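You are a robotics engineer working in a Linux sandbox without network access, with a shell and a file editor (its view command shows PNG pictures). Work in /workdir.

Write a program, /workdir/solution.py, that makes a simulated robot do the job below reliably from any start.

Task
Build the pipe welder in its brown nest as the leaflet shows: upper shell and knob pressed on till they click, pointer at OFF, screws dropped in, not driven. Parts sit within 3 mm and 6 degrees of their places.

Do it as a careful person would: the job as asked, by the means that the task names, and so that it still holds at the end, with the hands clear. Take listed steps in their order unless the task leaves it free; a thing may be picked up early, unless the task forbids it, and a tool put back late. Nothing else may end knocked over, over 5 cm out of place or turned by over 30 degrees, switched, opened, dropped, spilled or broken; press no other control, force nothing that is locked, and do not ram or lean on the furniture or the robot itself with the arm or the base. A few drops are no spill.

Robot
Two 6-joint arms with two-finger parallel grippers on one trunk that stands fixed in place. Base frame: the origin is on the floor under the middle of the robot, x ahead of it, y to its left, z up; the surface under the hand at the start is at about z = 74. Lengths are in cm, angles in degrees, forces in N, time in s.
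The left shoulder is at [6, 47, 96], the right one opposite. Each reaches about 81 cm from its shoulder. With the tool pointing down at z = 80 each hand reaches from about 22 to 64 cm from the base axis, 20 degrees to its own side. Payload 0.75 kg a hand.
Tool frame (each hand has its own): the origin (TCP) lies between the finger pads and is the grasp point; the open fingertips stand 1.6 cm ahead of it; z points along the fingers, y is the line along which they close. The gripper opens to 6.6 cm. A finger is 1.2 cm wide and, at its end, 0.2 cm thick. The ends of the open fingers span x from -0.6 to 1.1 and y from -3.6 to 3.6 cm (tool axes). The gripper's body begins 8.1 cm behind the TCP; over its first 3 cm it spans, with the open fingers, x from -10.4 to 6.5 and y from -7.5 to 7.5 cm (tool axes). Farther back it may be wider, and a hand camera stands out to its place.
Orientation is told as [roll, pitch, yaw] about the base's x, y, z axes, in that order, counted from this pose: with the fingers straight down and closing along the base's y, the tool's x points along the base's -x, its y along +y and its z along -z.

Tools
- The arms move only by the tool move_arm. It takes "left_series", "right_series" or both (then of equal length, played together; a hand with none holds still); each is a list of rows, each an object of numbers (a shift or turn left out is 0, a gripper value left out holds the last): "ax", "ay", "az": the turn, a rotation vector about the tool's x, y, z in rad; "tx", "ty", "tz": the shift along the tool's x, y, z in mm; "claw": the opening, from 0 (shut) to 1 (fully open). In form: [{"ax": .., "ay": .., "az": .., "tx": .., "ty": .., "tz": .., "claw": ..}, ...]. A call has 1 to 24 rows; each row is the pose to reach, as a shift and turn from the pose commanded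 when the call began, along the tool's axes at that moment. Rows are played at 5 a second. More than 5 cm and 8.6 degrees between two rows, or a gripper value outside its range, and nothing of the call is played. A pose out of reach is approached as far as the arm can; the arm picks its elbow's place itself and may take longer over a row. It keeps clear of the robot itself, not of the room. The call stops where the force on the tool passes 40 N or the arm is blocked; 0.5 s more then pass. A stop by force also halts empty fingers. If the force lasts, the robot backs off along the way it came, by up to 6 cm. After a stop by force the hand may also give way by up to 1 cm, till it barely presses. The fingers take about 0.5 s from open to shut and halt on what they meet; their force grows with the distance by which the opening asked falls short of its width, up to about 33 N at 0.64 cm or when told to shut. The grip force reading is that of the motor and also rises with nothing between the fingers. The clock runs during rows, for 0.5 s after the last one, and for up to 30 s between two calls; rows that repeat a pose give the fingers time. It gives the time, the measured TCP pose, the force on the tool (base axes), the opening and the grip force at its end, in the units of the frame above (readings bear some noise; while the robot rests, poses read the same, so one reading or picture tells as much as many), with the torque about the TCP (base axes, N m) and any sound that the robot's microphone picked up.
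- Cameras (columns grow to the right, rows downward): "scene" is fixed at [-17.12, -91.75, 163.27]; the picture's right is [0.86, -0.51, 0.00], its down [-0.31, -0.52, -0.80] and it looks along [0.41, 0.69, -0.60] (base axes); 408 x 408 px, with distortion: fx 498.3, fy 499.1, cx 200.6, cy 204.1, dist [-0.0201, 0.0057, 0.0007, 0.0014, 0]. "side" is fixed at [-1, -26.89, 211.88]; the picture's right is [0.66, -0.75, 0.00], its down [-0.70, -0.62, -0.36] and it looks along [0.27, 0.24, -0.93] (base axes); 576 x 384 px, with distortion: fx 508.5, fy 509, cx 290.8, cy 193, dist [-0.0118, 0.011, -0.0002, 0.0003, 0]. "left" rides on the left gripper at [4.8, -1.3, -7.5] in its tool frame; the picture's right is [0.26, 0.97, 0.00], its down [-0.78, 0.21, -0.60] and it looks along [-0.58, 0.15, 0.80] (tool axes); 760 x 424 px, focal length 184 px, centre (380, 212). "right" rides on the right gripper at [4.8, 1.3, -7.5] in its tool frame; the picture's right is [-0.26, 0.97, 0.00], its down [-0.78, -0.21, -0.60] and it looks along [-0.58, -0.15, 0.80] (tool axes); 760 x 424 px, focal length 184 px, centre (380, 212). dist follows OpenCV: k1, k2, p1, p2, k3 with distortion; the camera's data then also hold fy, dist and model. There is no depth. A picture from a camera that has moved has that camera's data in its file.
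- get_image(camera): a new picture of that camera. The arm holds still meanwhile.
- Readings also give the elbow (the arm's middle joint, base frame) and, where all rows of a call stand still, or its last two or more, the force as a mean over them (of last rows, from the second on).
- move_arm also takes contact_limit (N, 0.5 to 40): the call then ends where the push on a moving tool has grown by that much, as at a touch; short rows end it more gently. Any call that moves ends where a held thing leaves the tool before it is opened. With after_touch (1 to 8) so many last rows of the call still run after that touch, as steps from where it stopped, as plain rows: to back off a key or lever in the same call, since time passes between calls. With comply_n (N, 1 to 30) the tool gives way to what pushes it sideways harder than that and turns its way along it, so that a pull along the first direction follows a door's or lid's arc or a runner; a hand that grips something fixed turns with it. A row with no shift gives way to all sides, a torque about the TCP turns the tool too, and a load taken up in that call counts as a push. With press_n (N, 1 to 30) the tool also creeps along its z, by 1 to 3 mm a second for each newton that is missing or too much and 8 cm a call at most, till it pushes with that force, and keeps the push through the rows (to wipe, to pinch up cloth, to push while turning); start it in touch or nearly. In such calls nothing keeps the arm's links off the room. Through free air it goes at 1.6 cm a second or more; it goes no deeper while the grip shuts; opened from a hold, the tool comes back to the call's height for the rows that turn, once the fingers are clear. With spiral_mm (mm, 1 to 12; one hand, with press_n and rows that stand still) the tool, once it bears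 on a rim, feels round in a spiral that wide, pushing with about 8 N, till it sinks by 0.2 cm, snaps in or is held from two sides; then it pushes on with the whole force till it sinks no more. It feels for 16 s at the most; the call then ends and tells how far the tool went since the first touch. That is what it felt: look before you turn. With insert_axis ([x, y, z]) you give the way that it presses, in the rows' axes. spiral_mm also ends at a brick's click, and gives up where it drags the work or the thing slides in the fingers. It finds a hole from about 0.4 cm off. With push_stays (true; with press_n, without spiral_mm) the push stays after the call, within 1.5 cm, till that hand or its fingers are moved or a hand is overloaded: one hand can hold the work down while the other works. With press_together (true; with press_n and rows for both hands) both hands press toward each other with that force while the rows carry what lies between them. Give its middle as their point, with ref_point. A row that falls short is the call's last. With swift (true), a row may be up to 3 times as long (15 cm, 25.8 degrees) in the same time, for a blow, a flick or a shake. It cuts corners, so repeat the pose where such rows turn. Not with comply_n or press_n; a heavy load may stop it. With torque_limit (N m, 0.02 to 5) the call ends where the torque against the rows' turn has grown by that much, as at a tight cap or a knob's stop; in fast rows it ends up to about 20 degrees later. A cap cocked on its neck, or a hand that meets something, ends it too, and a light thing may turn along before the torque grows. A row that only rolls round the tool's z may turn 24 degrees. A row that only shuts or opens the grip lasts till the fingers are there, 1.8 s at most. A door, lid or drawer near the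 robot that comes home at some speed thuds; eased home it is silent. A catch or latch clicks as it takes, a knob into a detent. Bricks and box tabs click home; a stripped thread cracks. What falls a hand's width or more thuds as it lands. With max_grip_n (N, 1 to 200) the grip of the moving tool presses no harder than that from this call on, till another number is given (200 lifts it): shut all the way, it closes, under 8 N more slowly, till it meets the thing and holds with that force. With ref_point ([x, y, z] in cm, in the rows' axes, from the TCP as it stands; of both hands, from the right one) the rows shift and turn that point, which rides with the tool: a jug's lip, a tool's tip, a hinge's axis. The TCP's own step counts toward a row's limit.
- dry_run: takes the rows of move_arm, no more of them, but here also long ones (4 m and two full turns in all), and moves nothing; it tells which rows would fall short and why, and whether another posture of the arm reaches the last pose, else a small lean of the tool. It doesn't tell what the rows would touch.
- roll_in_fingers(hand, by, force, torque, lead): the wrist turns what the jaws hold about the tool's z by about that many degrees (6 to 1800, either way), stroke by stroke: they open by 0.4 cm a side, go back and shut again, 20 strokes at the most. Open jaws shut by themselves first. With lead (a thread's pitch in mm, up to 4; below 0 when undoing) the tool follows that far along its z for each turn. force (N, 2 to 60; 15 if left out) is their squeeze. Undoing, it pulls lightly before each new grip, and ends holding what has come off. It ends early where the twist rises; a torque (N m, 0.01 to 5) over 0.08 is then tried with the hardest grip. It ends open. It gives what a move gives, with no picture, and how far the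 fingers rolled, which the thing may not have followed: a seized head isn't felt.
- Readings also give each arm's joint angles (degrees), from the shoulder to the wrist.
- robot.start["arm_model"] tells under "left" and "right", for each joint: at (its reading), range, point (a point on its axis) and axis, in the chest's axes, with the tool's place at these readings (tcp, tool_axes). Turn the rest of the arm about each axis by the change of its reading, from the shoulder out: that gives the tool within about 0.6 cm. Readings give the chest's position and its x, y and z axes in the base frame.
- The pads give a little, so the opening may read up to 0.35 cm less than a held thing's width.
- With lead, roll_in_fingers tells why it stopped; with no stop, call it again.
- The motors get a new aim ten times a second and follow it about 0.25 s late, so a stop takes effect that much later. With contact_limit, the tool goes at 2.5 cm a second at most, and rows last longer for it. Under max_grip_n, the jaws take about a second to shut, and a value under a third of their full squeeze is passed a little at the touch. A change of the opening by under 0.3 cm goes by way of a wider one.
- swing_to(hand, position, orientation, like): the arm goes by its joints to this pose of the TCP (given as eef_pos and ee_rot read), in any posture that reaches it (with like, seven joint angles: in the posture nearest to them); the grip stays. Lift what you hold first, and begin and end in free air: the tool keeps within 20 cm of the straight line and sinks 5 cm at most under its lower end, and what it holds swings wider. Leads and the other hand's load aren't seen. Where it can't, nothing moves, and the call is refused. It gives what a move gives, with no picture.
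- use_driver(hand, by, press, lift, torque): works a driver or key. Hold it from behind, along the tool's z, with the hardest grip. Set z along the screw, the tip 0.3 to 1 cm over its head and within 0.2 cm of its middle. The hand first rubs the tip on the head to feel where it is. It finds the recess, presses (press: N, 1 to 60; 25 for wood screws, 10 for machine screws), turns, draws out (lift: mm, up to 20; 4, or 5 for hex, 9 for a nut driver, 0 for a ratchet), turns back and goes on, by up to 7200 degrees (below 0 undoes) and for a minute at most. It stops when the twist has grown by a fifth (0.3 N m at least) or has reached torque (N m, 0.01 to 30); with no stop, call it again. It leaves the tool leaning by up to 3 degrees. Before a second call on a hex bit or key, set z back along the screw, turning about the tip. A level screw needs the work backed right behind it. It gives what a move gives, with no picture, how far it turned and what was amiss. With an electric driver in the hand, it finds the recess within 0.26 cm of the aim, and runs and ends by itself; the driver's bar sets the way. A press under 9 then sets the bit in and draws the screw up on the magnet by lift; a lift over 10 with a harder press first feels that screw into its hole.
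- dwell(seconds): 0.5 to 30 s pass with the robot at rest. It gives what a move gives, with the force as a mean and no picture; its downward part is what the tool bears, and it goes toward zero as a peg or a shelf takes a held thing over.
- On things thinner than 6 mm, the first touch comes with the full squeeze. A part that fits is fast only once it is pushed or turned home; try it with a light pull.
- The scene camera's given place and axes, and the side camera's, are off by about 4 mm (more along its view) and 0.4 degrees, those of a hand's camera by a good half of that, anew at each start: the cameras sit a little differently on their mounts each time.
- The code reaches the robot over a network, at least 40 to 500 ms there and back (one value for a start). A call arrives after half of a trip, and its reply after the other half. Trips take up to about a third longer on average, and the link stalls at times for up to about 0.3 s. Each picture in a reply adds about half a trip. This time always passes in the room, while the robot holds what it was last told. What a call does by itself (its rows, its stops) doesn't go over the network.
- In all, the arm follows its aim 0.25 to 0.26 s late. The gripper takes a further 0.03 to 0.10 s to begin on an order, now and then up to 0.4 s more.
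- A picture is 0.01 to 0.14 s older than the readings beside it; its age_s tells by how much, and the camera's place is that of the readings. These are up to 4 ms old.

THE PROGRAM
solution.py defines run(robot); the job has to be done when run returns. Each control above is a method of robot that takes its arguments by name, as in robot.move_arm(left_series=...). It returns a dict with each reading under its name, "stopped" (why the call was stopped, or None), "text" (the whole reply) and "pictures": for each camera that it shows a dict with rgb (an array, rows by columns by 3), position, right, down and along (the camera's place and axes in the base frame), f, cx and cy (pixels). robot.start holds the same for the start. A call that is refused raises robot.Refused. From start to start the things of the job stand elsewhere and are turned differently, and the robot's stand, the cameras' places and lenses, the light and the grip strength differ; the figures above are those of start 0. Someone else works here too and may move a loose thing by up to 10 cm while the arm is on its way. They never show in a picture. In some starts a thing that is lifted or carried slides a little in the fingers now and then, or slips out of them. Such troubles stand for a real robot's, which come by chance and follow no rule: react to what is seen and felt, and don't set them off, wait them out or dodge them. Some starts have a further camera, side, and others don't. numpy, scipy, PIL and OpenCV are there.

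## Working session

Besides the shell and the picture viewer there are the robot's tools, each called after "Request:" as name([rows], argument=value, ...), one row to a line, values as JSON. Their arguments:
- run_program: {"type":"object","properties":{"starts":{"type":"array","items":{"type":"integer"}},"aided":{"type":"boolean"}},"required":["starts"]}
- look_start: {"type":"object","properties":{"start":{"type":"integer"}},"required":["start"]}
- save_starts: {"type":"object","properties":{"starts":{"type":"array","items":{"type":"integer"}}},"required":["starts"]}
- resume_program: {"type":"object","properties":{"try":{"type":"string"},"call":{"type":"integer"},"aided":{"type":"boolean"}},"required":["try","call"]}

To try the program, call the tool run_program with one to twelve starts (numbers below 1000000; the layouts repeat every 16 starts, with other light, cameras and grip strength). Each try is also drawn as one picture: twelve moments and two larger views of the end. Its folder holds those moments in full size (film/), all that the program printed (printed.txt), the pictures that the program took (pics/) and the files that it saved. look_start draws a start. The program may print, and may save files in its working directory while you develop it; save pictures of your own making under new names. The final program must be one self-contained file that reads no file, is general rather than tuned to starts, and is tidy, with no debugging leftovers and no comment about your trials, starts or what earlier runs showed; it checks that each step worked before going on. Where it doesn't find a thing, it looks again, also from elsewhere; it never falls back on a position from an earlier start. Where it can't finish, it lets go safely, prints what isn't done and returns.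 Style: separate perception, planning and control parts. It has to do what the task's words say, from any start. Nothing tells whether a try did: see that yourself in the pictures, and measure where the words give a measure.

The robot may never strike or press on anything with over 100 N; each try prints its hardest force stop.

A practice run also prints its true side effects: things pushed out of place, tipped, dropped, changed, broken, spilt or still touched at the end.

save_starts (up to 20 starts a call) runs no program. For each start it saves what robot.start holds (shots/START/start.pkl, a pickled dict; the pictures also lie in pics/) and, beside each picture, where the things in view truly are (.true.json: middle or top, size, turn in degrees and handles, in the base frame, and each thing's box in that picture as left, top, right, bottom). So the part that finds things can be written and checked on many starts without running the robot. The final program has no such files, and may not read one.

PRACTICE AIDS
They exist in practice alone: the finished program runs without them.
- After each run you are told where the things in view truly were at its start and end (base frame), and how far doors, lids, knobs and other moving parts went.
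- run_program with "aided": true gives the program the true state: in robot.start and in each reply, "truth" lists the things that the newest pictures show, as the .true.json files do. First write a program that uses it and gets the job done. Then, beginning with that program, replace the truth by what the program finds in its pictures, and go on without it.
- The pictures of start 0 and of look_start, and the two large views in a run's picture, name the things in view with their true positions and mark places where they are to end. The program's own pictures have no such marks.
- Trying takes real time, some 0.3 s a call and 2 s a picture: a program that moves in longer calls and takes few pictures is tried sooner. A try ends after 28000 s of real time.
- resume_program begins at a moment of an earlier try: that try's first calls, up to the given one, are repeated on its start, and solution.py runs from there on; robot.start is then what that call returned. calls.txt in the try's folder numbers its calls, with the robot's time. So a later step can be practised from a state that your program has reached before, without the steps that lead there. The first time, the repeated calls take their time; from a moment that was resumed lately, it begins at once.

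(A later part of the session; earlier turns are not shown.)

```bash
cd /workdir && cat src/b_shapes.py && cat /tmp/k105.py /tmp/p107.py
```

```text
# ======================================================================================
# Shapes: the fingers, the work station and the parts
# ======================================================================================

BLACK, DARK, WHITE, GREY = (35, 35, 37), (46, 46, 47), (245, 244, 240), (185, 186, 184)
BROWN, BENCH, STEEL = (142, 99, 79), (140, 160, 144), (195, 195, 195)
YELLOW, RED, GREEN = (248, 208, 35), (185, 65, 66), (65, 155, 90)
ORANGE, BLUE, BRASS = (230, 148, 70), (82, 122, 195), (192, 165, 92)

TIP_Z = 1.6
TIP_X = 0.35
FINGER_TAPER = 0.102
FINGER_SIDE = np.array([
    (-0.13, 1.585, 0.2), (-2.66, -5.35, 2.3), (-2.6, -7.05, 2.73), (1.87, -7.05, 2.73), (1.92, -5.92, 2.69),
    (2.384, -5.675, 2.69), (2.663, -5.291, 2.69), (2.73, -4.82, 2.69), (2.567, -4.374, 2.69), (2.15, -3.93, 2.6),
    (1.86, -3.53, 2.48), (0.84, 1.605, 0.2)])


def fingers(gap):
    """Both fingers in the tool's frame. They taper, so that their tips stand closest together."""
    side, outer = FINGER_SIDE[:, :2], gap / 2 + FINGER_SIDE[:, 2]
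    inner = gap / 2 + FINGER_TAPER * (TIP_Z - side[:, 1])
    pair = loft([(side, -outer), (side, -inner)], BLACK) + loft([(side, inner), (side, outer)], BLACK)
    return pair.moved(turn("x", 90))


BENCH_Z = 74.0
BENCH_NEAR_EDGE = 17.3
BENCH_EDGE = -19.0
NEST = (-17.5, 17.5, -7.5, 7.5, 1.0)
RACK = (-10.5, 10.5, 11.7, 15.32, 0.4)
TRAY = (21.0, 40.0, 0.5, 17.52, 0.6)
REST = (-40.0, -21.0, 0.5, 7.52, 0.6)
PINS = [(3.41, 5.97), (9.81, 4.95), (11.01, 0.51), (5.98, -3.2), (0.76, -3.2), (3.5, -5.92)]


def plate(bounds, colour, screw_colour):
    x0, x1, y0, y1, top = bounds
    edge = rectangle(x0, x1, y0, y1)
    layers = [(0.14, 0), (0.042, 0.042), (0, 0.14), (0, top - 0.14), (0.042, top - 0.042), (0.14, top)]
    heads = [decal(circle(x, y, 0.4, 10), top + 0.05, screw_colour)
             for x in (x0 + 0.8, x1 - 0.8) for y in (y0 + 0.8, y1 - 0.8)]
    return join([loft([(inset(edge, depth), z) for depth, z in layers], colour)] + heads)


def station_shape():
    """The fixed plates. Their frame lies on the bench under the nest: x along it, y toward the rack."""
    pin = lathe([(0.4, 1.0), (0.4, 1.78), (0.23, 2.11)], GREY, 10)
    holder = lathe([(0.6, 0.6), (0.6, 1.5)], (205, 205, 202), 12)
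    return join([plate(NEST, BROWN, STEEL), plate(RACK, BROWN, STEEL), plate(REST, BROWN, STEEL),
                 plate(TRAY, (217, 220, 218), (130, 130, 130)),
                 decal(rectangle(-4.52, -0.98, 0.79, 4.83), 1.07, WHITE),
                 block(-12.5, -10.5, 1.61, 4.0, 1.0, 2.05, WHITE), block(-36.7, -34.7, 2.8, 5.2, 0.6, 1.63, WHITE),
                 block(-8.25, 8.25, 12.82, 14.23, 0.4, 1.68, BROWN),
                 block(34.75, 35.25, 12.44, 15.96, 0.6, 1.36, (170, 170, 170))]
                + [pin.at(x, y) for x, y in PINS] + [holder.at(x, 3.5) for x in (23.6, 28.2)])


STATION = station_shape()
PLATES = join([block(*bounds[:4], 0, bounds[4], colour) for bounds, colour in (
    (NEST, BROWN), (RACK, BROWN), (REST, BROWN), (TRAY, (217, 220, 218)))])
BENCH_TOP = join([decal(rectangle(x0, x1, -19.8, 50), -0.01, colour) for x0, x1, colour in (
    (-70, 43, BENCH), (43, 43.8, (60, 50, 40)), (43.8, 50, (179, 159, 124)))])
LEAFLET_SLOPE = 63.5
LEAFLET = block(-21, 21, 0, 29.7, -0.3, 0, WHITE).moved(turn("x", LEAFLET_SLOPE))
LEAFLET_ROOM = join([block(-21.7, 21.7, 0.48 * z - 0.7, 20, z, z + 1, WHITE) for z in range(28)])

SHELL_EDGE = np.array([(-7.04, 5.55), (-7.04, -4.62), (-6.64, -5.39), (-2.78, -5.51), (-2.65, -0.56), (-2.1, 0.45),
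                       (-1.24, 0.98), (6.29, 0.97), (6.94, 1.25), (6.97, 3.66), (5.82, 4.42), (-1.8, 4.55),
                       (-2.64, 5.47)])
NOTCHES = {0: (1, 4.11, 1.51), 8: (1, 1.69, 3.28), 10: (0, 4.15, 2.56)}
SCREW_HOLES = [(-4.735, 4.935), (-5.17, 0.16), (-6.26, -4.875), (-3.362, -4.995), (5.24, 3.445)]
FLOOR = 0.3
PLAIN_TOP = (-3.8, 2.7, 3.8)
LABEL = decal(rectangle(-0.72, 3.86, 1.05, 2.63), 1.92, (95, 93, 90))


def shell_wall(layers, notch_z):
    """A shell's wall through (inset, height) layers; its notches reach from the rim to notch_z."""
    points, notched = [], []
    for number, (start, end) in enumerate(zip(SHELL_EDGE, np.roll(SHELL_EDGE, -1, 0))):
        points.append(start)
        notched.append([False])
        if number in NOTCHES:
            axis, *marks = NOTCHES[number]
            points += [start + (end - start) * (mark - start[axis]) / (end[axis] - start[axis]) for mark in marks]
            notched += [[False, True], [True, False]]
    repeats, cut = [len(marks) for marks in notched], np.concatenate(notched)
    return loft([(np.repeat(inset(np.array(points), depth), repeats, 0), np.where(cut & rim, notch_z, z))
                 for depth, z, rim in layers], YELLOW, caps=False)


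def lower_shell_shape():
    top, hole = 1.89, (70, 45, 15)
    wall = shell_wall([(0.83, 0, False), (0.25, 0.25, False), (0, 0.83, False), (0, top, True), (0.24, top, True),
                       (0.24, 0.83, False), (0.42, 0.42, False), (0.83, FLOOR, False)], 1.2)
    boss = lathe([(0.365, FLOOR), (0.365, 1.86)], YELLOW, 12) + decal(circle(0, 0, 0.085, 6), 1.86, hole)
    sockets = [join([lathe([(0.485, FLOOR), (0.485, 0.79)], YELLOW), decal(circle(0, 0, 0.485), 0.79, colour),
                     decal(circle(0, 0, 0.3, 12), 0.794, YELLOW), decal(circle(0, 0, 0.24, 12), 0.798, hole)]
                    ).at(-3.92, y) for y, colour in ((2.15, RED), (3.48, GREEN))]
    pockets = [fence(rectangle(*box), inset(rectangle(*box), 0.14), FLOOR, z, YELLOW) for box, z in (
        ((-6.13, -3.78, -3.95, -0.6), 1.09), ((-1.62, 0.34, 1.42, 3.98), 1.0), ((0.62, 1.78, 1.62, 3.78), 1.0))]
    ribs = [block(2.46, 4.24, 3.34, 3.64, FLOOR, 1.2, YELLOW), block(5.84, 6.14, 1.6, 3.39, FLOOR, 1.2, YELLOW)]
    post = prism(np.array([(-0.395, -1.84), (0.395, -1.84), (0.395, -1.1), (0.14, -1.1), (0.14, -1.63),
                           (-0.14, -1.63), (-0.14, -1.1), (-0.395, -1.1)]), FLOOR, 1.49, YELLOW)
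    posts = [post.moved(flat_pose(-5.98, 2.81, 0, yaw)) for yaw in (0, 180)]
    return join([wall, decal(inset(SHELL_EDGE, 0.83), FLOOR - 0.004, YELLOW)] + sockets + pockets + ribs + posts
                + [boss.at(x, y) for x, y in SCREW_HOLES])


def upper_shell_shape():
    top, radius, hole = 1.91, 0.79, (60, 35, 12)
    rounding = [(inset(SHELL_EDGE, radius * (1 - np.cos(angle))), top - radius * (1 - np.sin(angle)))
                for angle in np.radians([0, 30, 60, 90])]
    return join([shell_wall([(0, 0, True), (0, top - radius, False)], 0.62), loft(rounding, YELLOW, caps=False),
                 decal(inset(SHELL_EDGE, radius), top - 0.004, YELLOW), LABEL,
                 decal(circle(-4.955, -2.78, 0.37, 12), top, hole)]
                + [decal(circle(*SCREW_HOLES[number], 0.185, 10), top, hole) for number in (1, 4)]
                + [lathe([(0.362, 1.2), (0.362, top + 0.01)], YELLOW, 12).at(*SCREW_HOLES[number])
                   for number in (0, 2, 3)])


def heater_shape():
    half = [(1.6, 2.59), (-3.22, 2.59), (-8.0, 1.29), (-8.49, 0.69)]
    flange = prism(rectangle(-3.48, -0.05, -2.68, 2.68, 0.44), 6.48, 7.53, DARK).moved(turn("y", 90))
    return join([prism(np.array(half + [(x, -y) for x, y in half[::-1]]), 1.0, 2.56, STEEL), flange,
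                 block(1.6, 6.48, -2.69, 2.69, 0, 3.48, (115, 142, 162)),
                 block(7.17, 7.84, -1.59, 1.59, 3.36, 3.51, STEEL),
                 block(7.53, 8.28, -1.2, 1.2, 1.1, 2.6, DARK), block(8.28, 8.53, -1.66, 1.66, 0.6, 2.99, DARK)]
                + [decal(circle(x, 0, 0.453, 12), 2.56, (65, 68, 67)) for x in (-7.31, -4.11, -0.72)]
                + [decal(rectangle(x - 0.076, x + 0.076, -1.48, 1.48), 3.48, (65, 85, 100)) for x in (4.1, 5.1, 6.1)])


def thermostat_shape():
    return join([block(-0.99, 0.99, -1.48, 1.48, 0, 0.26, STEEL), block(-0.95, 0.95, -1.43, 0.25, 0.26, 1.45, STEEL),
                 lathe([(0.3, 1.45), (0.3, 4.03), (0.2, 4.2)], BRASS, 12).at(0, -0.49),
                 lathe([(0.51, 0.26), (0.51, 1.39)], WHITE, 12).at(0, 0.915)]
                + [block(-0.92, 0.92, 0.66, 1.17, z - 0.04, z, (195, 140, 102)) for z in (0.68, 1.08)])


def necked_shape(back):
    """The body, neck and flange that the rocker switch and the mains inlet share."""
    return join([block(0, 0.85, -0.94, 0.94, 0, 1.29, DARK), block(0.85, 1.25, -0.757, 0.757, 0, 1.29, DARK),
                 block(1.25, 1.48, -1.036, 1.036, 0, 1.5, DARK)]).at(back)


def inlet_shape():
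    rings = [decal(circle(-0.7, y, radius, 12), 0.75 + 0.004 * layer, colour).moved(turn("y", 90))
             for y in (-0.404, 0.404)
             for layer, (radius, colour) in enumerate([(0.358, (130, 130, 130)), (0.248, DARK), (0.117, BRASS)])]
    return join([necked_shape(-0.73)] + rings)


def capacitor_shape():
    end = decal(rectangle(-0.2, 0.2, -0.61, 0.61), 0.98, (62, 92, 162))
    return join([block(-0.38, 0.38, -0.88, 0.88, -0.98, 0.98, BLUE), end, end.moved(turn("x", 180))]).at(0, 0, 0.98)


def indicator_shape(colour):
    return lathe([(0.12, 0), (0.21, 0.17), (0.21, 0.55), (0.333, 0.55), (0.333, 0.73), (0.21, 0.73), (0.21, 2.72),
                  (0.12, 2.89)], colour, 12)


SHAPES = {
    "lower shell": lower_shell_shape(),
    "red indicator": indicator_shape(RED),
    "green indicator": indicator_shape(GREEN),
    "lamp keeper": join([block(-0.6, 0.6, -1.3, 1.3, 0, 1.19, DARK, 0.21)]
                        + [decal(circle(0, y, 0.267, 12), 1.19, (18, 18, 18)) for y in (-0.67, 0.67)]),
    "mica shield": block(-0.094, 0.094, -1.58, 1.58, 0, 2.79, (198, 182, 140)),
    "dial thermostat": thermostat_shape(),
    "shaft bush": fence(circle(0, 0, 0.7, 20), circle(0, 0, 0.335, 20), 0, 1.19, ORANGE),
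    "terminal block": join([block(-0.786, 0.786, -1.09, 1.09, 0, 1.98, WHITE)]
                           + [decal(circle(x, y, 0.234, 10), 1.98, BRASS) for x in (-0.4, 0.4) for y in (-0.55, 0.55)]),
    "blue capacitor": capacitor_shape(),
    "rocker switch": necked_shape(-0.9) + block(0.58, 0.92, -0.74, 0.74, 0.27, 1.21, RED),
    "mains inlet": inlet_shape(),
    "heater unit": heater_shape(),
    "upper shell": upper_shell_shape(),
    "pointer knob": join([lathe([(1.3, 0), (1.3, 0.86), (1.22, 1.0)], DARK, 24),
                          block(-1.125, 1.125, -0.282, 0.282, 1.0, 1.6, DARK),
                          decal(rectangle(0.22, 1.1, -0.108, 0.108), 1.6, WHITE)]),
    "screw": lathe([(0.15, 0), (0.15, 2.5), (0.275, 2.5), (0.275, 2.62), (0.17, 2.72)], STEEL, 10),
}


class Kind:
    """What the leaflet says of a part, and how it can be held.

    seat: its place in the lower shell's frame. entry: the height over the seat at which it begins to go in.
    turns: how many turns about its axis look alike. grips: the fingertips' middle, the direction in which
    they close (a yaw) and the width between them. spare: grips that serve only to set it down elsewhere.
    bite: where a grip's point lies from the fingertips, in the tool's axes. flips: whether both its ends are alike.
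    home: its stand in the station's frame, if it has one. nose: the point that has to find the way in.
    slant: how far a part without a chamfer is tipped, so that one edge goes in first.
    drop: how far over its seat it may be let go. buttons: the points at which it is pressed till it clicks.
    crown: the point at which it is pressed if it sticks on the way down. weight: what the hand feels of it, in N.
    sure: the height over the seat at which it is surely in.
    """

    def __init__(self, shape, seat, entry, turns, grips, spare=(), home=None, nose=(0, 0, 0), slant=0.0, drop=0.0,
                 buttons=(), crown=None, bite=(0, 0, 0), flips=False, weight=0.0, sure=None):
        self.shape, self.seat, self.entry, self.turns = SHAPES[shape], flat_pose(*seat), entry, turns
        self.grips, self.spare, self.slant, self.drop, self.buttons = grips, list(spare), slant, drop, buttons
        self.crown, self.bite, self.flips, self.weight = crown, np.array(bite, float), flips, weight
        self.home, self.nose = None if home is None else flat_pose(*home), np.array(nose, float)
        self.low, self.high = self.shape.corners().min(0), self.shape.corners().max(0)
        self.middle = (self.low + self.high) / 2
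        self.radius = length(self.high - self.low) / 2
        self.footprint = 0.6 * np.sort(self.high - self.low)[1:].prod()
        self.big, self.screw, self.stem = self.radius > 4, shape == "screw", shape.endswith("indicator")
        self.sure, self.stands = sure or entry - 0.35, home is None
        self.skin = self.shape.skin(0.5 if self.big else 0.2)
        self.colours = self.shape.main_colours()

    def alike(self, flipped=False):
        """The turns after which the part looks the same; if flipped, also those that swap its ends."""
        turns = [turn("z", 360 * k / self.turns) for k in range(self.turns)]
        flip = pose(self.middle) @ turn("x", 180) @ pose(-self.middle)
        return turns + [flip @ other for other in turns if flipped and self.flips]

    def offset(self, place, other):
        """How a pose of the part lies from another: sideways, upward, and turned."""
        shift = apply(place, self.middle) - apply(other, self.middle)
        return length(shift[:2]), shift[2], min(angle_between(place @ alike, other) for alike in self.alike(True))

    def sides(self):
        """The ways in which the part can lie, upright first, each with how many turns then look alike."""
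        if self.big:
            return [(pose(), 1)]
        yaws = {1: (0, 90, 180, 270), 2: (0, 90)}.get(self.turns, (0,))
        return ([(pose(), self.turns)] + [(turn("x", 90) @ turn("z", yaw), 1) for yaw in yaws]
                + [(turn("x", 180), self.turns)] * (not self.flips))


ROUND = 24
SHELL_IN_NEST = flat_pose(8.245, 0.0, 1.04)
STEM_GRIP = [((0, 0, 1.95), 0, 0.42)]
KINDS = {
    "lower shell": Kind("lower shell", (0, 0, 0), 0.9, 1,
                        [((-0.2, 2.74, 1.0), 90, 3.55), ((-4.86, -1.6, 1.0), 0, 4.37)]),
    "red indicator": Kind("red indicator", (-3.92, 2.15, 0), 0.79, ROUND, STEM_GRIP, home=(28.2, 3.5, 0.8), drop=0.2),
    "green indicator": Kind("green indicator", (-3.92, 3.48, 0), 0.79, ROUND, STEM_GRIP, home=(23.6, 3.5, 0.8),
                            drop=0.2),
    "lamp keeper": Kind("lamp keeper", (-3.92, 2.815, 0.83, 3), 2.0, 2, [((0, 0, 0.45), 0, 1.2)],
                        [((0, 0, 0.5), 90, 2.6)], drop=0.4),
    "mica shield": Kind("mica shield", (-5.98, 2.81, FLOOR), 1.12, 2, [((0, 0, 1.9), 0, 0.19)],
                        [((0, 0, 1.6), 90, 3.16)], home=(34.95, 14.2, 0.6), slant=2.5, drop=0.1, flips=True),
    "dial thermostat": Kind("dial thermostat", (-4.955, -2.275, FLOOR), 0.76, 1, [((0, -0.5, 0.95), 0, 1.9)],
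                            [((0, -0.49, 2.6), yaw, 0.6) for yaw in range(0, 180, 30)], slant=2.5),
    "shaft bush": Kind("shaft bush", (-4.955, -2.765, 1.8), 2.65, ROUND, [((0, 0, 0.45), 0, 1.4)], drop=1.2,
                       flips=True),
    "terminal block": Kind("terminal block", (-0.64, 2.7, FLOOR), 0.65, 2,
                           [((0, 0, 1.05), 0, 1.58), ((0, 0, 1.5), 90, 2.18)], slant=3, crown=(0, 0, 1.98)),
    "blue capacitor": Kind("blue capacitor", (1.2, 2.7, FLOOR), 0.67, 2,
                           [((0, 0, 1.3), 90, 1.76), ((0, 0, 1.45), 0, 0.76)], slant=4, flips=True,
                           crown=(0, 0, 1.96)),
    "rocker switch": Kind("rocker switch", (3.42, 4.22, 1.2, 90), 0.66, 1,
                          [((-0.5, 0, 0.8), 90, 1.88), ((-0.15, 0, 0.8), 0, 1.82)], crown=(0.1, 0, 1.29)),
    "mains inlet": Kind("mains inlet", (6.5, 2.485, 1.2), 0.66, 1,
                        [((0.01, 0, 0.6), 0, 1.48), ((-0.36, 0, 0.8), 90, 1.88)], crown=(0.2, 0, 1.29)),
    "heater unit": Kind("heater unit", (-15.07, 2.78, 0.03), 1.26, 1, [((2.6, 0, 1.7), 90, 5.38)], nose=(8.4, 0, 0.6),
                        crown=(5.7, 0, 3.48), weight=2.0, sure=0.24),
    "upper shell": Kind("upper shell", (0, 0, 1.89), 0.8, 1,
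                        [((-0.3, 2.74, 0.45), 90, 3.55), ((-4.86, -1.6, 0.45), 0, 4.37)], nose=(-2.5, 0.5, 0),
                        drop=0.05, buttons=[(x, y, 1.91) for x, y in ((-3.3, 1.8), (0.5, 3.2), (-4.9, -1), (-5.2, 3))]),
    "pointer knob": Kind("pointer knob", (-4.955, -2.775, 3.85), 0.65, 1, [((0, 0, 1.1), 90, 0.56)]
                         + [((0, 0, 0.35), yaw, 2.6) for yaw in (0, 45, 90, 135)], buttons=[(0, 0, 1.6)]),
}
KINDS.update({"screw %d" % (number + 1): Kind("screw", hole + (1.86,), 1.95, ROUND, [((0, 0, 2.56), 0, 0.55)],
                                              [((0, 0, 1.1), 0, 0.3), ((0, 0, 0.5), 0, 0.3)],
                                              home=(3.5 * (number - 2), 13.52, 0.4), drop=0.7, bite=(-0.25, 0, -0.55))
              for number, hole in enumerate(SCREW_HOLES)})
import sys; sys.path.insert(0,'/workdir/dev')
from rv import *
sc,V=views_of('035_start105',[552,560,567,570,572,574]); built_to(sc,'pointer knob'); k=lookout_of(sc); LOG['f']=sys.stdout
print({n:(round(v.gap,1),round(v.sup,2)) for n,v in V.items()})
k.find_shell(V[570]); k.find_shell(V[572]); seat=sc.seat('pointer knob'); sc.places['pointer knob']=seat; ims=[]
for vs in ([567],[570,572],[574]):
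    f=k.standing('pointer knob',[V[n] for n in vs],seat); print(vs,KINDS['pointer knob'].offset(f.place,seat),yaw_of(f.place)-yaw_of(seat),lean_of(f.place))
for n in (552,560,567,570,572,574):
    v=V[n]; ims.append(label(ortho(v,seat,-3,3,-3,3,1.6,60),n))
save(tile(ims,3))
import sys; sys.path.insert(0,'/workdir/dev')
from rv import *
s=11; name='blue capacitor'; sc=true_scene(s); built_to(sc,name); arms=[Arm(FakeRobot(s),h,[]) for h in('left','right')]
sc.places[name]=sc.seat(name)@pose([0.02,-0.3,0.35])@turn('x',-22)
P=Planner(sc,arms,name); print(P.next_move(),len(P.endings),len(P.picks()))
for op in (0.9,0.7,0.6,0.5,0.4):
    for g in P.grasps: g.opening=op
    print(op,[[ (m.grasp.width,m.grasp.lean,round(m.cost)) for m in P.picks(sink=sk)[:3]] for sk in(0,0.15,0.3)])
```

```bash
cd /workdir && cat src/g_arm.py
```

```text
FULL_GAP = 6.6
TIP = np.array([TIP_X, 0.0, TIP_Z])


class Mishap(Exception):
    """A step can't go on as planned."""


SETBACKS = (Mishap, ValueError, LookupError, cv2.error)  # A picture that shows too little can defeat a fit.


class Arm:
    """Moves a hand to true poses, allowing for the sag and the friction of its joints.

    droop: how far a load draws the hand down. trim: how far past a goal it has to aim at the place where it is.
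    """

    def __init__(self, robot, side, sounds):
        self.robot, self.side, self.sounds = robot, side, sounds
        self.chain = Chain(robot.start["arm_model"][side], robot.start["chest position"])
        self.calibration = Calibration(self.chain)
        self._take(robot.start)
        self.camera = HandCamera(robot.start["pictures"][side], self.read_pose, self.calibration)
        self.heading = np.zeros(6)
        self.droop, self.trim = 0.0, np.zeros(3)
        self.aim, self.aim_lost = self._command(self.joints, self.heading), True

    def _take(self, reply):
        angles = Rotation.from_euler("xyz", reply[self.side + "_ee_rot"], degrees=True)
        self.read_pose = pose(reply[self.side + "_eef_pos"], angles.as_matrix()) @ DOWN
        self.joints = self.chain.solve(self.read_pose)
        self.gap = reply[self.side + "_finger_gap"]
        self.force, self.grip = np.array(reply[self.side + "_contact_force"]), reply[self.side + "_grip_force"]
        self.reply = reply
        self.sounds += re.findall("snap|pop", str(reply.get("heard", "")))

    @property
    def tool(self):
        return self.calibration.tool(self.joints)

    def _slack(self, joints):
        """How far each joint sags from its command, and how far friction holds it to either side of that."""
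        tool, points, _ = self.chain.frames(joints)
        outward = about_z(np.radians(joints[0]))[:, 0]
        elbow, wrist, hand = (np.array([points[2], points[3], tool[:3, 3]]) - points[0]) @ outward / 50
        sag = np.array([0, 0.38 * elbow + 0.66 * wrist + 0.33 * hand, 1.0 * (wrist - elbow) + 0.2 * (hand - elbow),
                        0, 0.6 * (hand - wrist) - 0.12, 0])
        return sag, np.array([0.17, 0.3, 0.25, 0.15, 0.28, 0.2]) + 0.45 * np.abs(sag)

    def _command(self, joints, heading):
        """The pose to command so that joints moving with a heading (-1 to 1 each) come to these angles."""
        sag, friction = self._slack(joints)
        return shifted(self.chain.forward(joints - sag + heading * friction), self.droop * UP)

    def _send(self, aims, gap=None, **options):
        """Plays commanded poses."""
        steps, last = [], self.aim
        for aim in aims:
            count = int(max(length(aim[:3, 3] - last[:3, 3]) / 4.8, angle_between(last, aim) / 8.3)) + 1
            steps += [blend(last, aim, (k + 1) / count) for k in range(count)]
            last = aim
        for first in range(0, len(steps), 24):
            rows = []
            for aim in steps[first:first + 24]:
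                step = inverse(self.aim) @ aim
                rows.append(dict(zip(("tx", "ty", "tz", "ax", "ay", "az"),
                                     np.r_[10 * step[:3, 3], spin_vector(step)].tolist())))
                if gap is not None:
                    rows[-1]["claw"] = float(np.clip(gap / FULL_GAP, 0, 1))
            try:
                self._take(self.robot.move_arm(**{self.side + "_series": rows}, **options))
            except self.robot.Refused as refusal:
                raise Mishap(str(refusal)) from None
            self.aim = aim
            self.aim_lost |= "out of reach" in self.reply["text"]
            if self.reply["stopped"]:
                self.heading, self.droop, self.trim = np.zeros(6), 0.0, np.zeros(3)
                self.aim, self.aim_lost = self.read_pose, True
                raise Mishap(self.reply["stopped"])
        if "out of reach" in self.reply["text"]:
            reached = self._command(self.joints, np.zeros(6))
            if length(reached[:3, 3] - self.aim[:3, 3]) > 1.2:
                self.aim = reached

    def _follow(self, path, gap=None, **options):
        """Leads the joints through a list of angles."""
        aims, last = [], self.joints
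        for joints in path:
            self.heading = np.clip(self.heading + (joints - last) / 0.15, -1, 1)
            aims.append(self._command(joints, self.heading))
            last = joints
        self._send(aims, gap, **options)

    def _line(self, start, end, step):
        """The joints along a straight line of the tool; it slows down toward its end."""
        count = int(max(length(end[:3, 3] - start[:3, 3]) / step, angle_between(start, end) / 6)) + 1
        shares = np.r_[np.arange(1, count), count - 0.35, count] / count
        return [self.calibration.joints(blend(start, end, share)) for share in shares]

    def glide(self, *tools, step=2.0, gap=None, **options):
        """Moves in straight lines through tool poses, by about step cm in a row."""
        path, last = [], self.tool
        for tool in tools:
            path += self._line(last, tool, step)
            last = tool
        self._follow(path, gap, **options)

    def _swing(self, start, end):
        """The joints along the way that turns them all evenly."""
        samples = [self.chain.forward(start + (end - start) * share) for share in np.linspace(0, 1, 9)]
        count = int(sum(max(length(b[:3, 3] - a[:3, 3]) / 4.0, angle_between(a, b) / 7.5)
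                        for a, b in zip(samples, samples[1:]))) + 1
        return [start + (end - start) * share for share in np.r_[0.4, np.arange(1, count), count - 0.35, count] / count]

    def travel(self, tool, gap=None, cruise=0.0):
        """Moves through free air to a tool pose, crossing over with the fingertips no lower than a height."""
        if self.aim_lost:
            self.find_aim()
        self.droop, self.trim = 0.0, np.zeros(3)
        start = self.tool
        rise, over = (shifted(end, max(0.0, cruise - apply(end, TIP)[2]) * UP) for end in (start, tool))
        path = self._line(start, rise, 2.5)[:-2] + [self.calibration.joints(rise)]
        path += self._swing(path[-1], self.calibration.joints(over))
        if over[2, 3] > tool[2, 3] + 0.01:
            path += self._line(over, tool, 2.5)
        self._follow(path, gap)
        droop = tool[2, 3] - self.tool[2, 3]
        if self.aim_lost:
            self.find_aim()
        elif droop > 0.2:
            self.droop = min(droop, 1.0)

    def find_aim(self):
        """Gives the arm a known command again. The hand has to be in free air."""
        aim = self._command(self.joints, np.zeros(6))
        angles = Rotation.from_matrix((aim @ DOWN)[:3, :3]).as_euler("xyz", degrees=True)
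        try:
            self._take(self.robot.swing_to(hand=self.side, position=aim[:3, 3].tolist(), orientation=angles.tolist(),
                                           like=self.reply[self.side + "_joint angles"]))
            self.aim, self.aim_lost = aim, False
        except self.robot.Refused:
            pass

    def push(self, *shifts, gap=None, **options):
        """Shifts the command as it stands by each of some vectors in turn, one in a row."""
        self._send([shifted(self.aim, shift) for shift in shifts], gap, **options)

    def _swept(self, shift, point):
        """The command that shifts a point of the tool: sideways by the wrist alone, up or down by the arm."""
        wrist = apply(self.aim, [0, 0, -self.chain.hand])
        lever = apply(self.aim, point) - wrist
        return pose(wrist + shift * UP, spin(np.cross(UP, shift) / lever[2])) @ pose(-wrist) @ self.aim

    def sweep(self, *shifts):
        """Takes the fingertips to each of some offsets in turn."""
        self._send([self._swept(shift, TIP) for shift in shifts])

    def lead(self, point, goal, stride, force, loose=0.0):
        """Takes a point of the tool straight up or down to a goal in short steps, steering it back onto that line.

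        It stops where a force resists it, and isn't steered over the last stretch, as long as loose.
        Returns where the point last was without that force.
        """
        free, waits = apply(self.tool, point), 0
        sign = np.sign(goal[2] - free[2])
        for step in range(16):
            miss = goal - apply(self.tool, point)
            if -sign * self.force[2] > force or sign * miss[2] < 0.06:
                break
            free, steered = goal - miss, sign * miss[2] - loose
            aside = miss * [1, 1, 0] * (steered > 0)
            if length(aside) > (0.09 if steered < 0.25 else 0.22) and waits < 4:
                waits += 1
            else:
                aside = aside + sign * (stride * UP - 0.04 * self.axes_at(self.tool)[0] * (steered > 0))
            self._send([self._swept(aside, point)])
        return free

    def rise(self, height, gap=None):
        """Lifts the hand straight up, gently at first."""
        start = self.tool
        lifts = [lift for lift in (0.15, 0.35, 0.6, 1.0, 1.6, 2.4, 3.5, 5.0, 7.0) if lift < height] + [height]
        self._follow([self.calibration.joints(shifted(start, lift * UP)) for lift in lifts], gap)

    def sink(self, depth, step=0.12):
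        """Lowers the command of a hand that last moved down."""
        count = int(abs(depth) / step) + 1
        self.push(*[-UP * depth * (k + 1) / count for k in range(count)])

    def relax(self):
        """Stops pressing on what the hand touches, and creeping on, without lifting it."""
        eased = self._command(self.joints, np.zeros(6))
        share = min(1.0, (0.6 + 0.055 * max(self.force[2], 0)) / max(eased[2, 3] - self.aim[2, 3], 0.1))
        self.heading = self.heading * (1 - share)
        self._send([blend(self.aim, eased, share)])

    def axes_at(self, tool):
        """Outward from the shoulder, sideways and up, as rows."""
        return about_z(np.radians(self.chain.bearing(tool[:3, 3]))).T

    def home_in(self, tool, point=TIP, across=0.08, along=0.12, tries=4, gap=None, clear=0.0):
        """Brings a point of the tool to its place in a pose, always arriving from the same side.

        clear lengthens the straight way down. Returns what is left of the way.
        """
        outward, sideways, _ = self.axes_at(tool)
        side = sideways * (-1 if self.side == "right" else 1)
        for attempt in range(tries):
            goal = shifted(tool, self.trim)
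            run_up = shifted(goal, (0.9 + clear) * UP - 0.35 * outward + 0.35 * side)
            path = self._line(self.tool, run_up, 1.5)[:-1]
            path[-1] = self.calibration.joints(run_up)
            stages = (0.8 + clear, 0.1), (0.65 + clear, 0), (0.35 + clear / 3, 0), (0.12, 0), (0, 0)
            path += [self.calibration.joints(shifted(goal, lift * UP + short * (side - outward)))
                     for lift, short in stages]
            self._follow(path, gap)
            miss = apply(tool, point) - apply(self.tool, point)
            if self.force[2] > 5.5:
                self.trim = self.trim + max(miss[2], 0.15) * UP
            elif length(miss[:2]) < across and abs(miss[2]) < along:
                break
            else:
                self.trim = self.trim + np.clip(miss, -1, 1) / (1 + 0.55 * attempt)
        return miss

    def set_gap(self, gap, **options):
        self._send([self.aim], gap, **options)

    def close(self, gap, gently):
        """Grips. A gentle start lets the part settle between the fingers."""
        for options in [{"max_grip_n": 7}, {"max_grip_n": 200}] if gently else [{}]:
            self.set_gap(gap, **options)

    def look(self):
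        """A view from the hand's camera."""
        reply = self.robot.get_image(camera=self.side)
        self.sounds += re.findall("snap|pop", str(reply.get("heard", "")))
        picture = reply["pictures"][self.side]
        return picture, self.camera.view(picture, self.gap)
```

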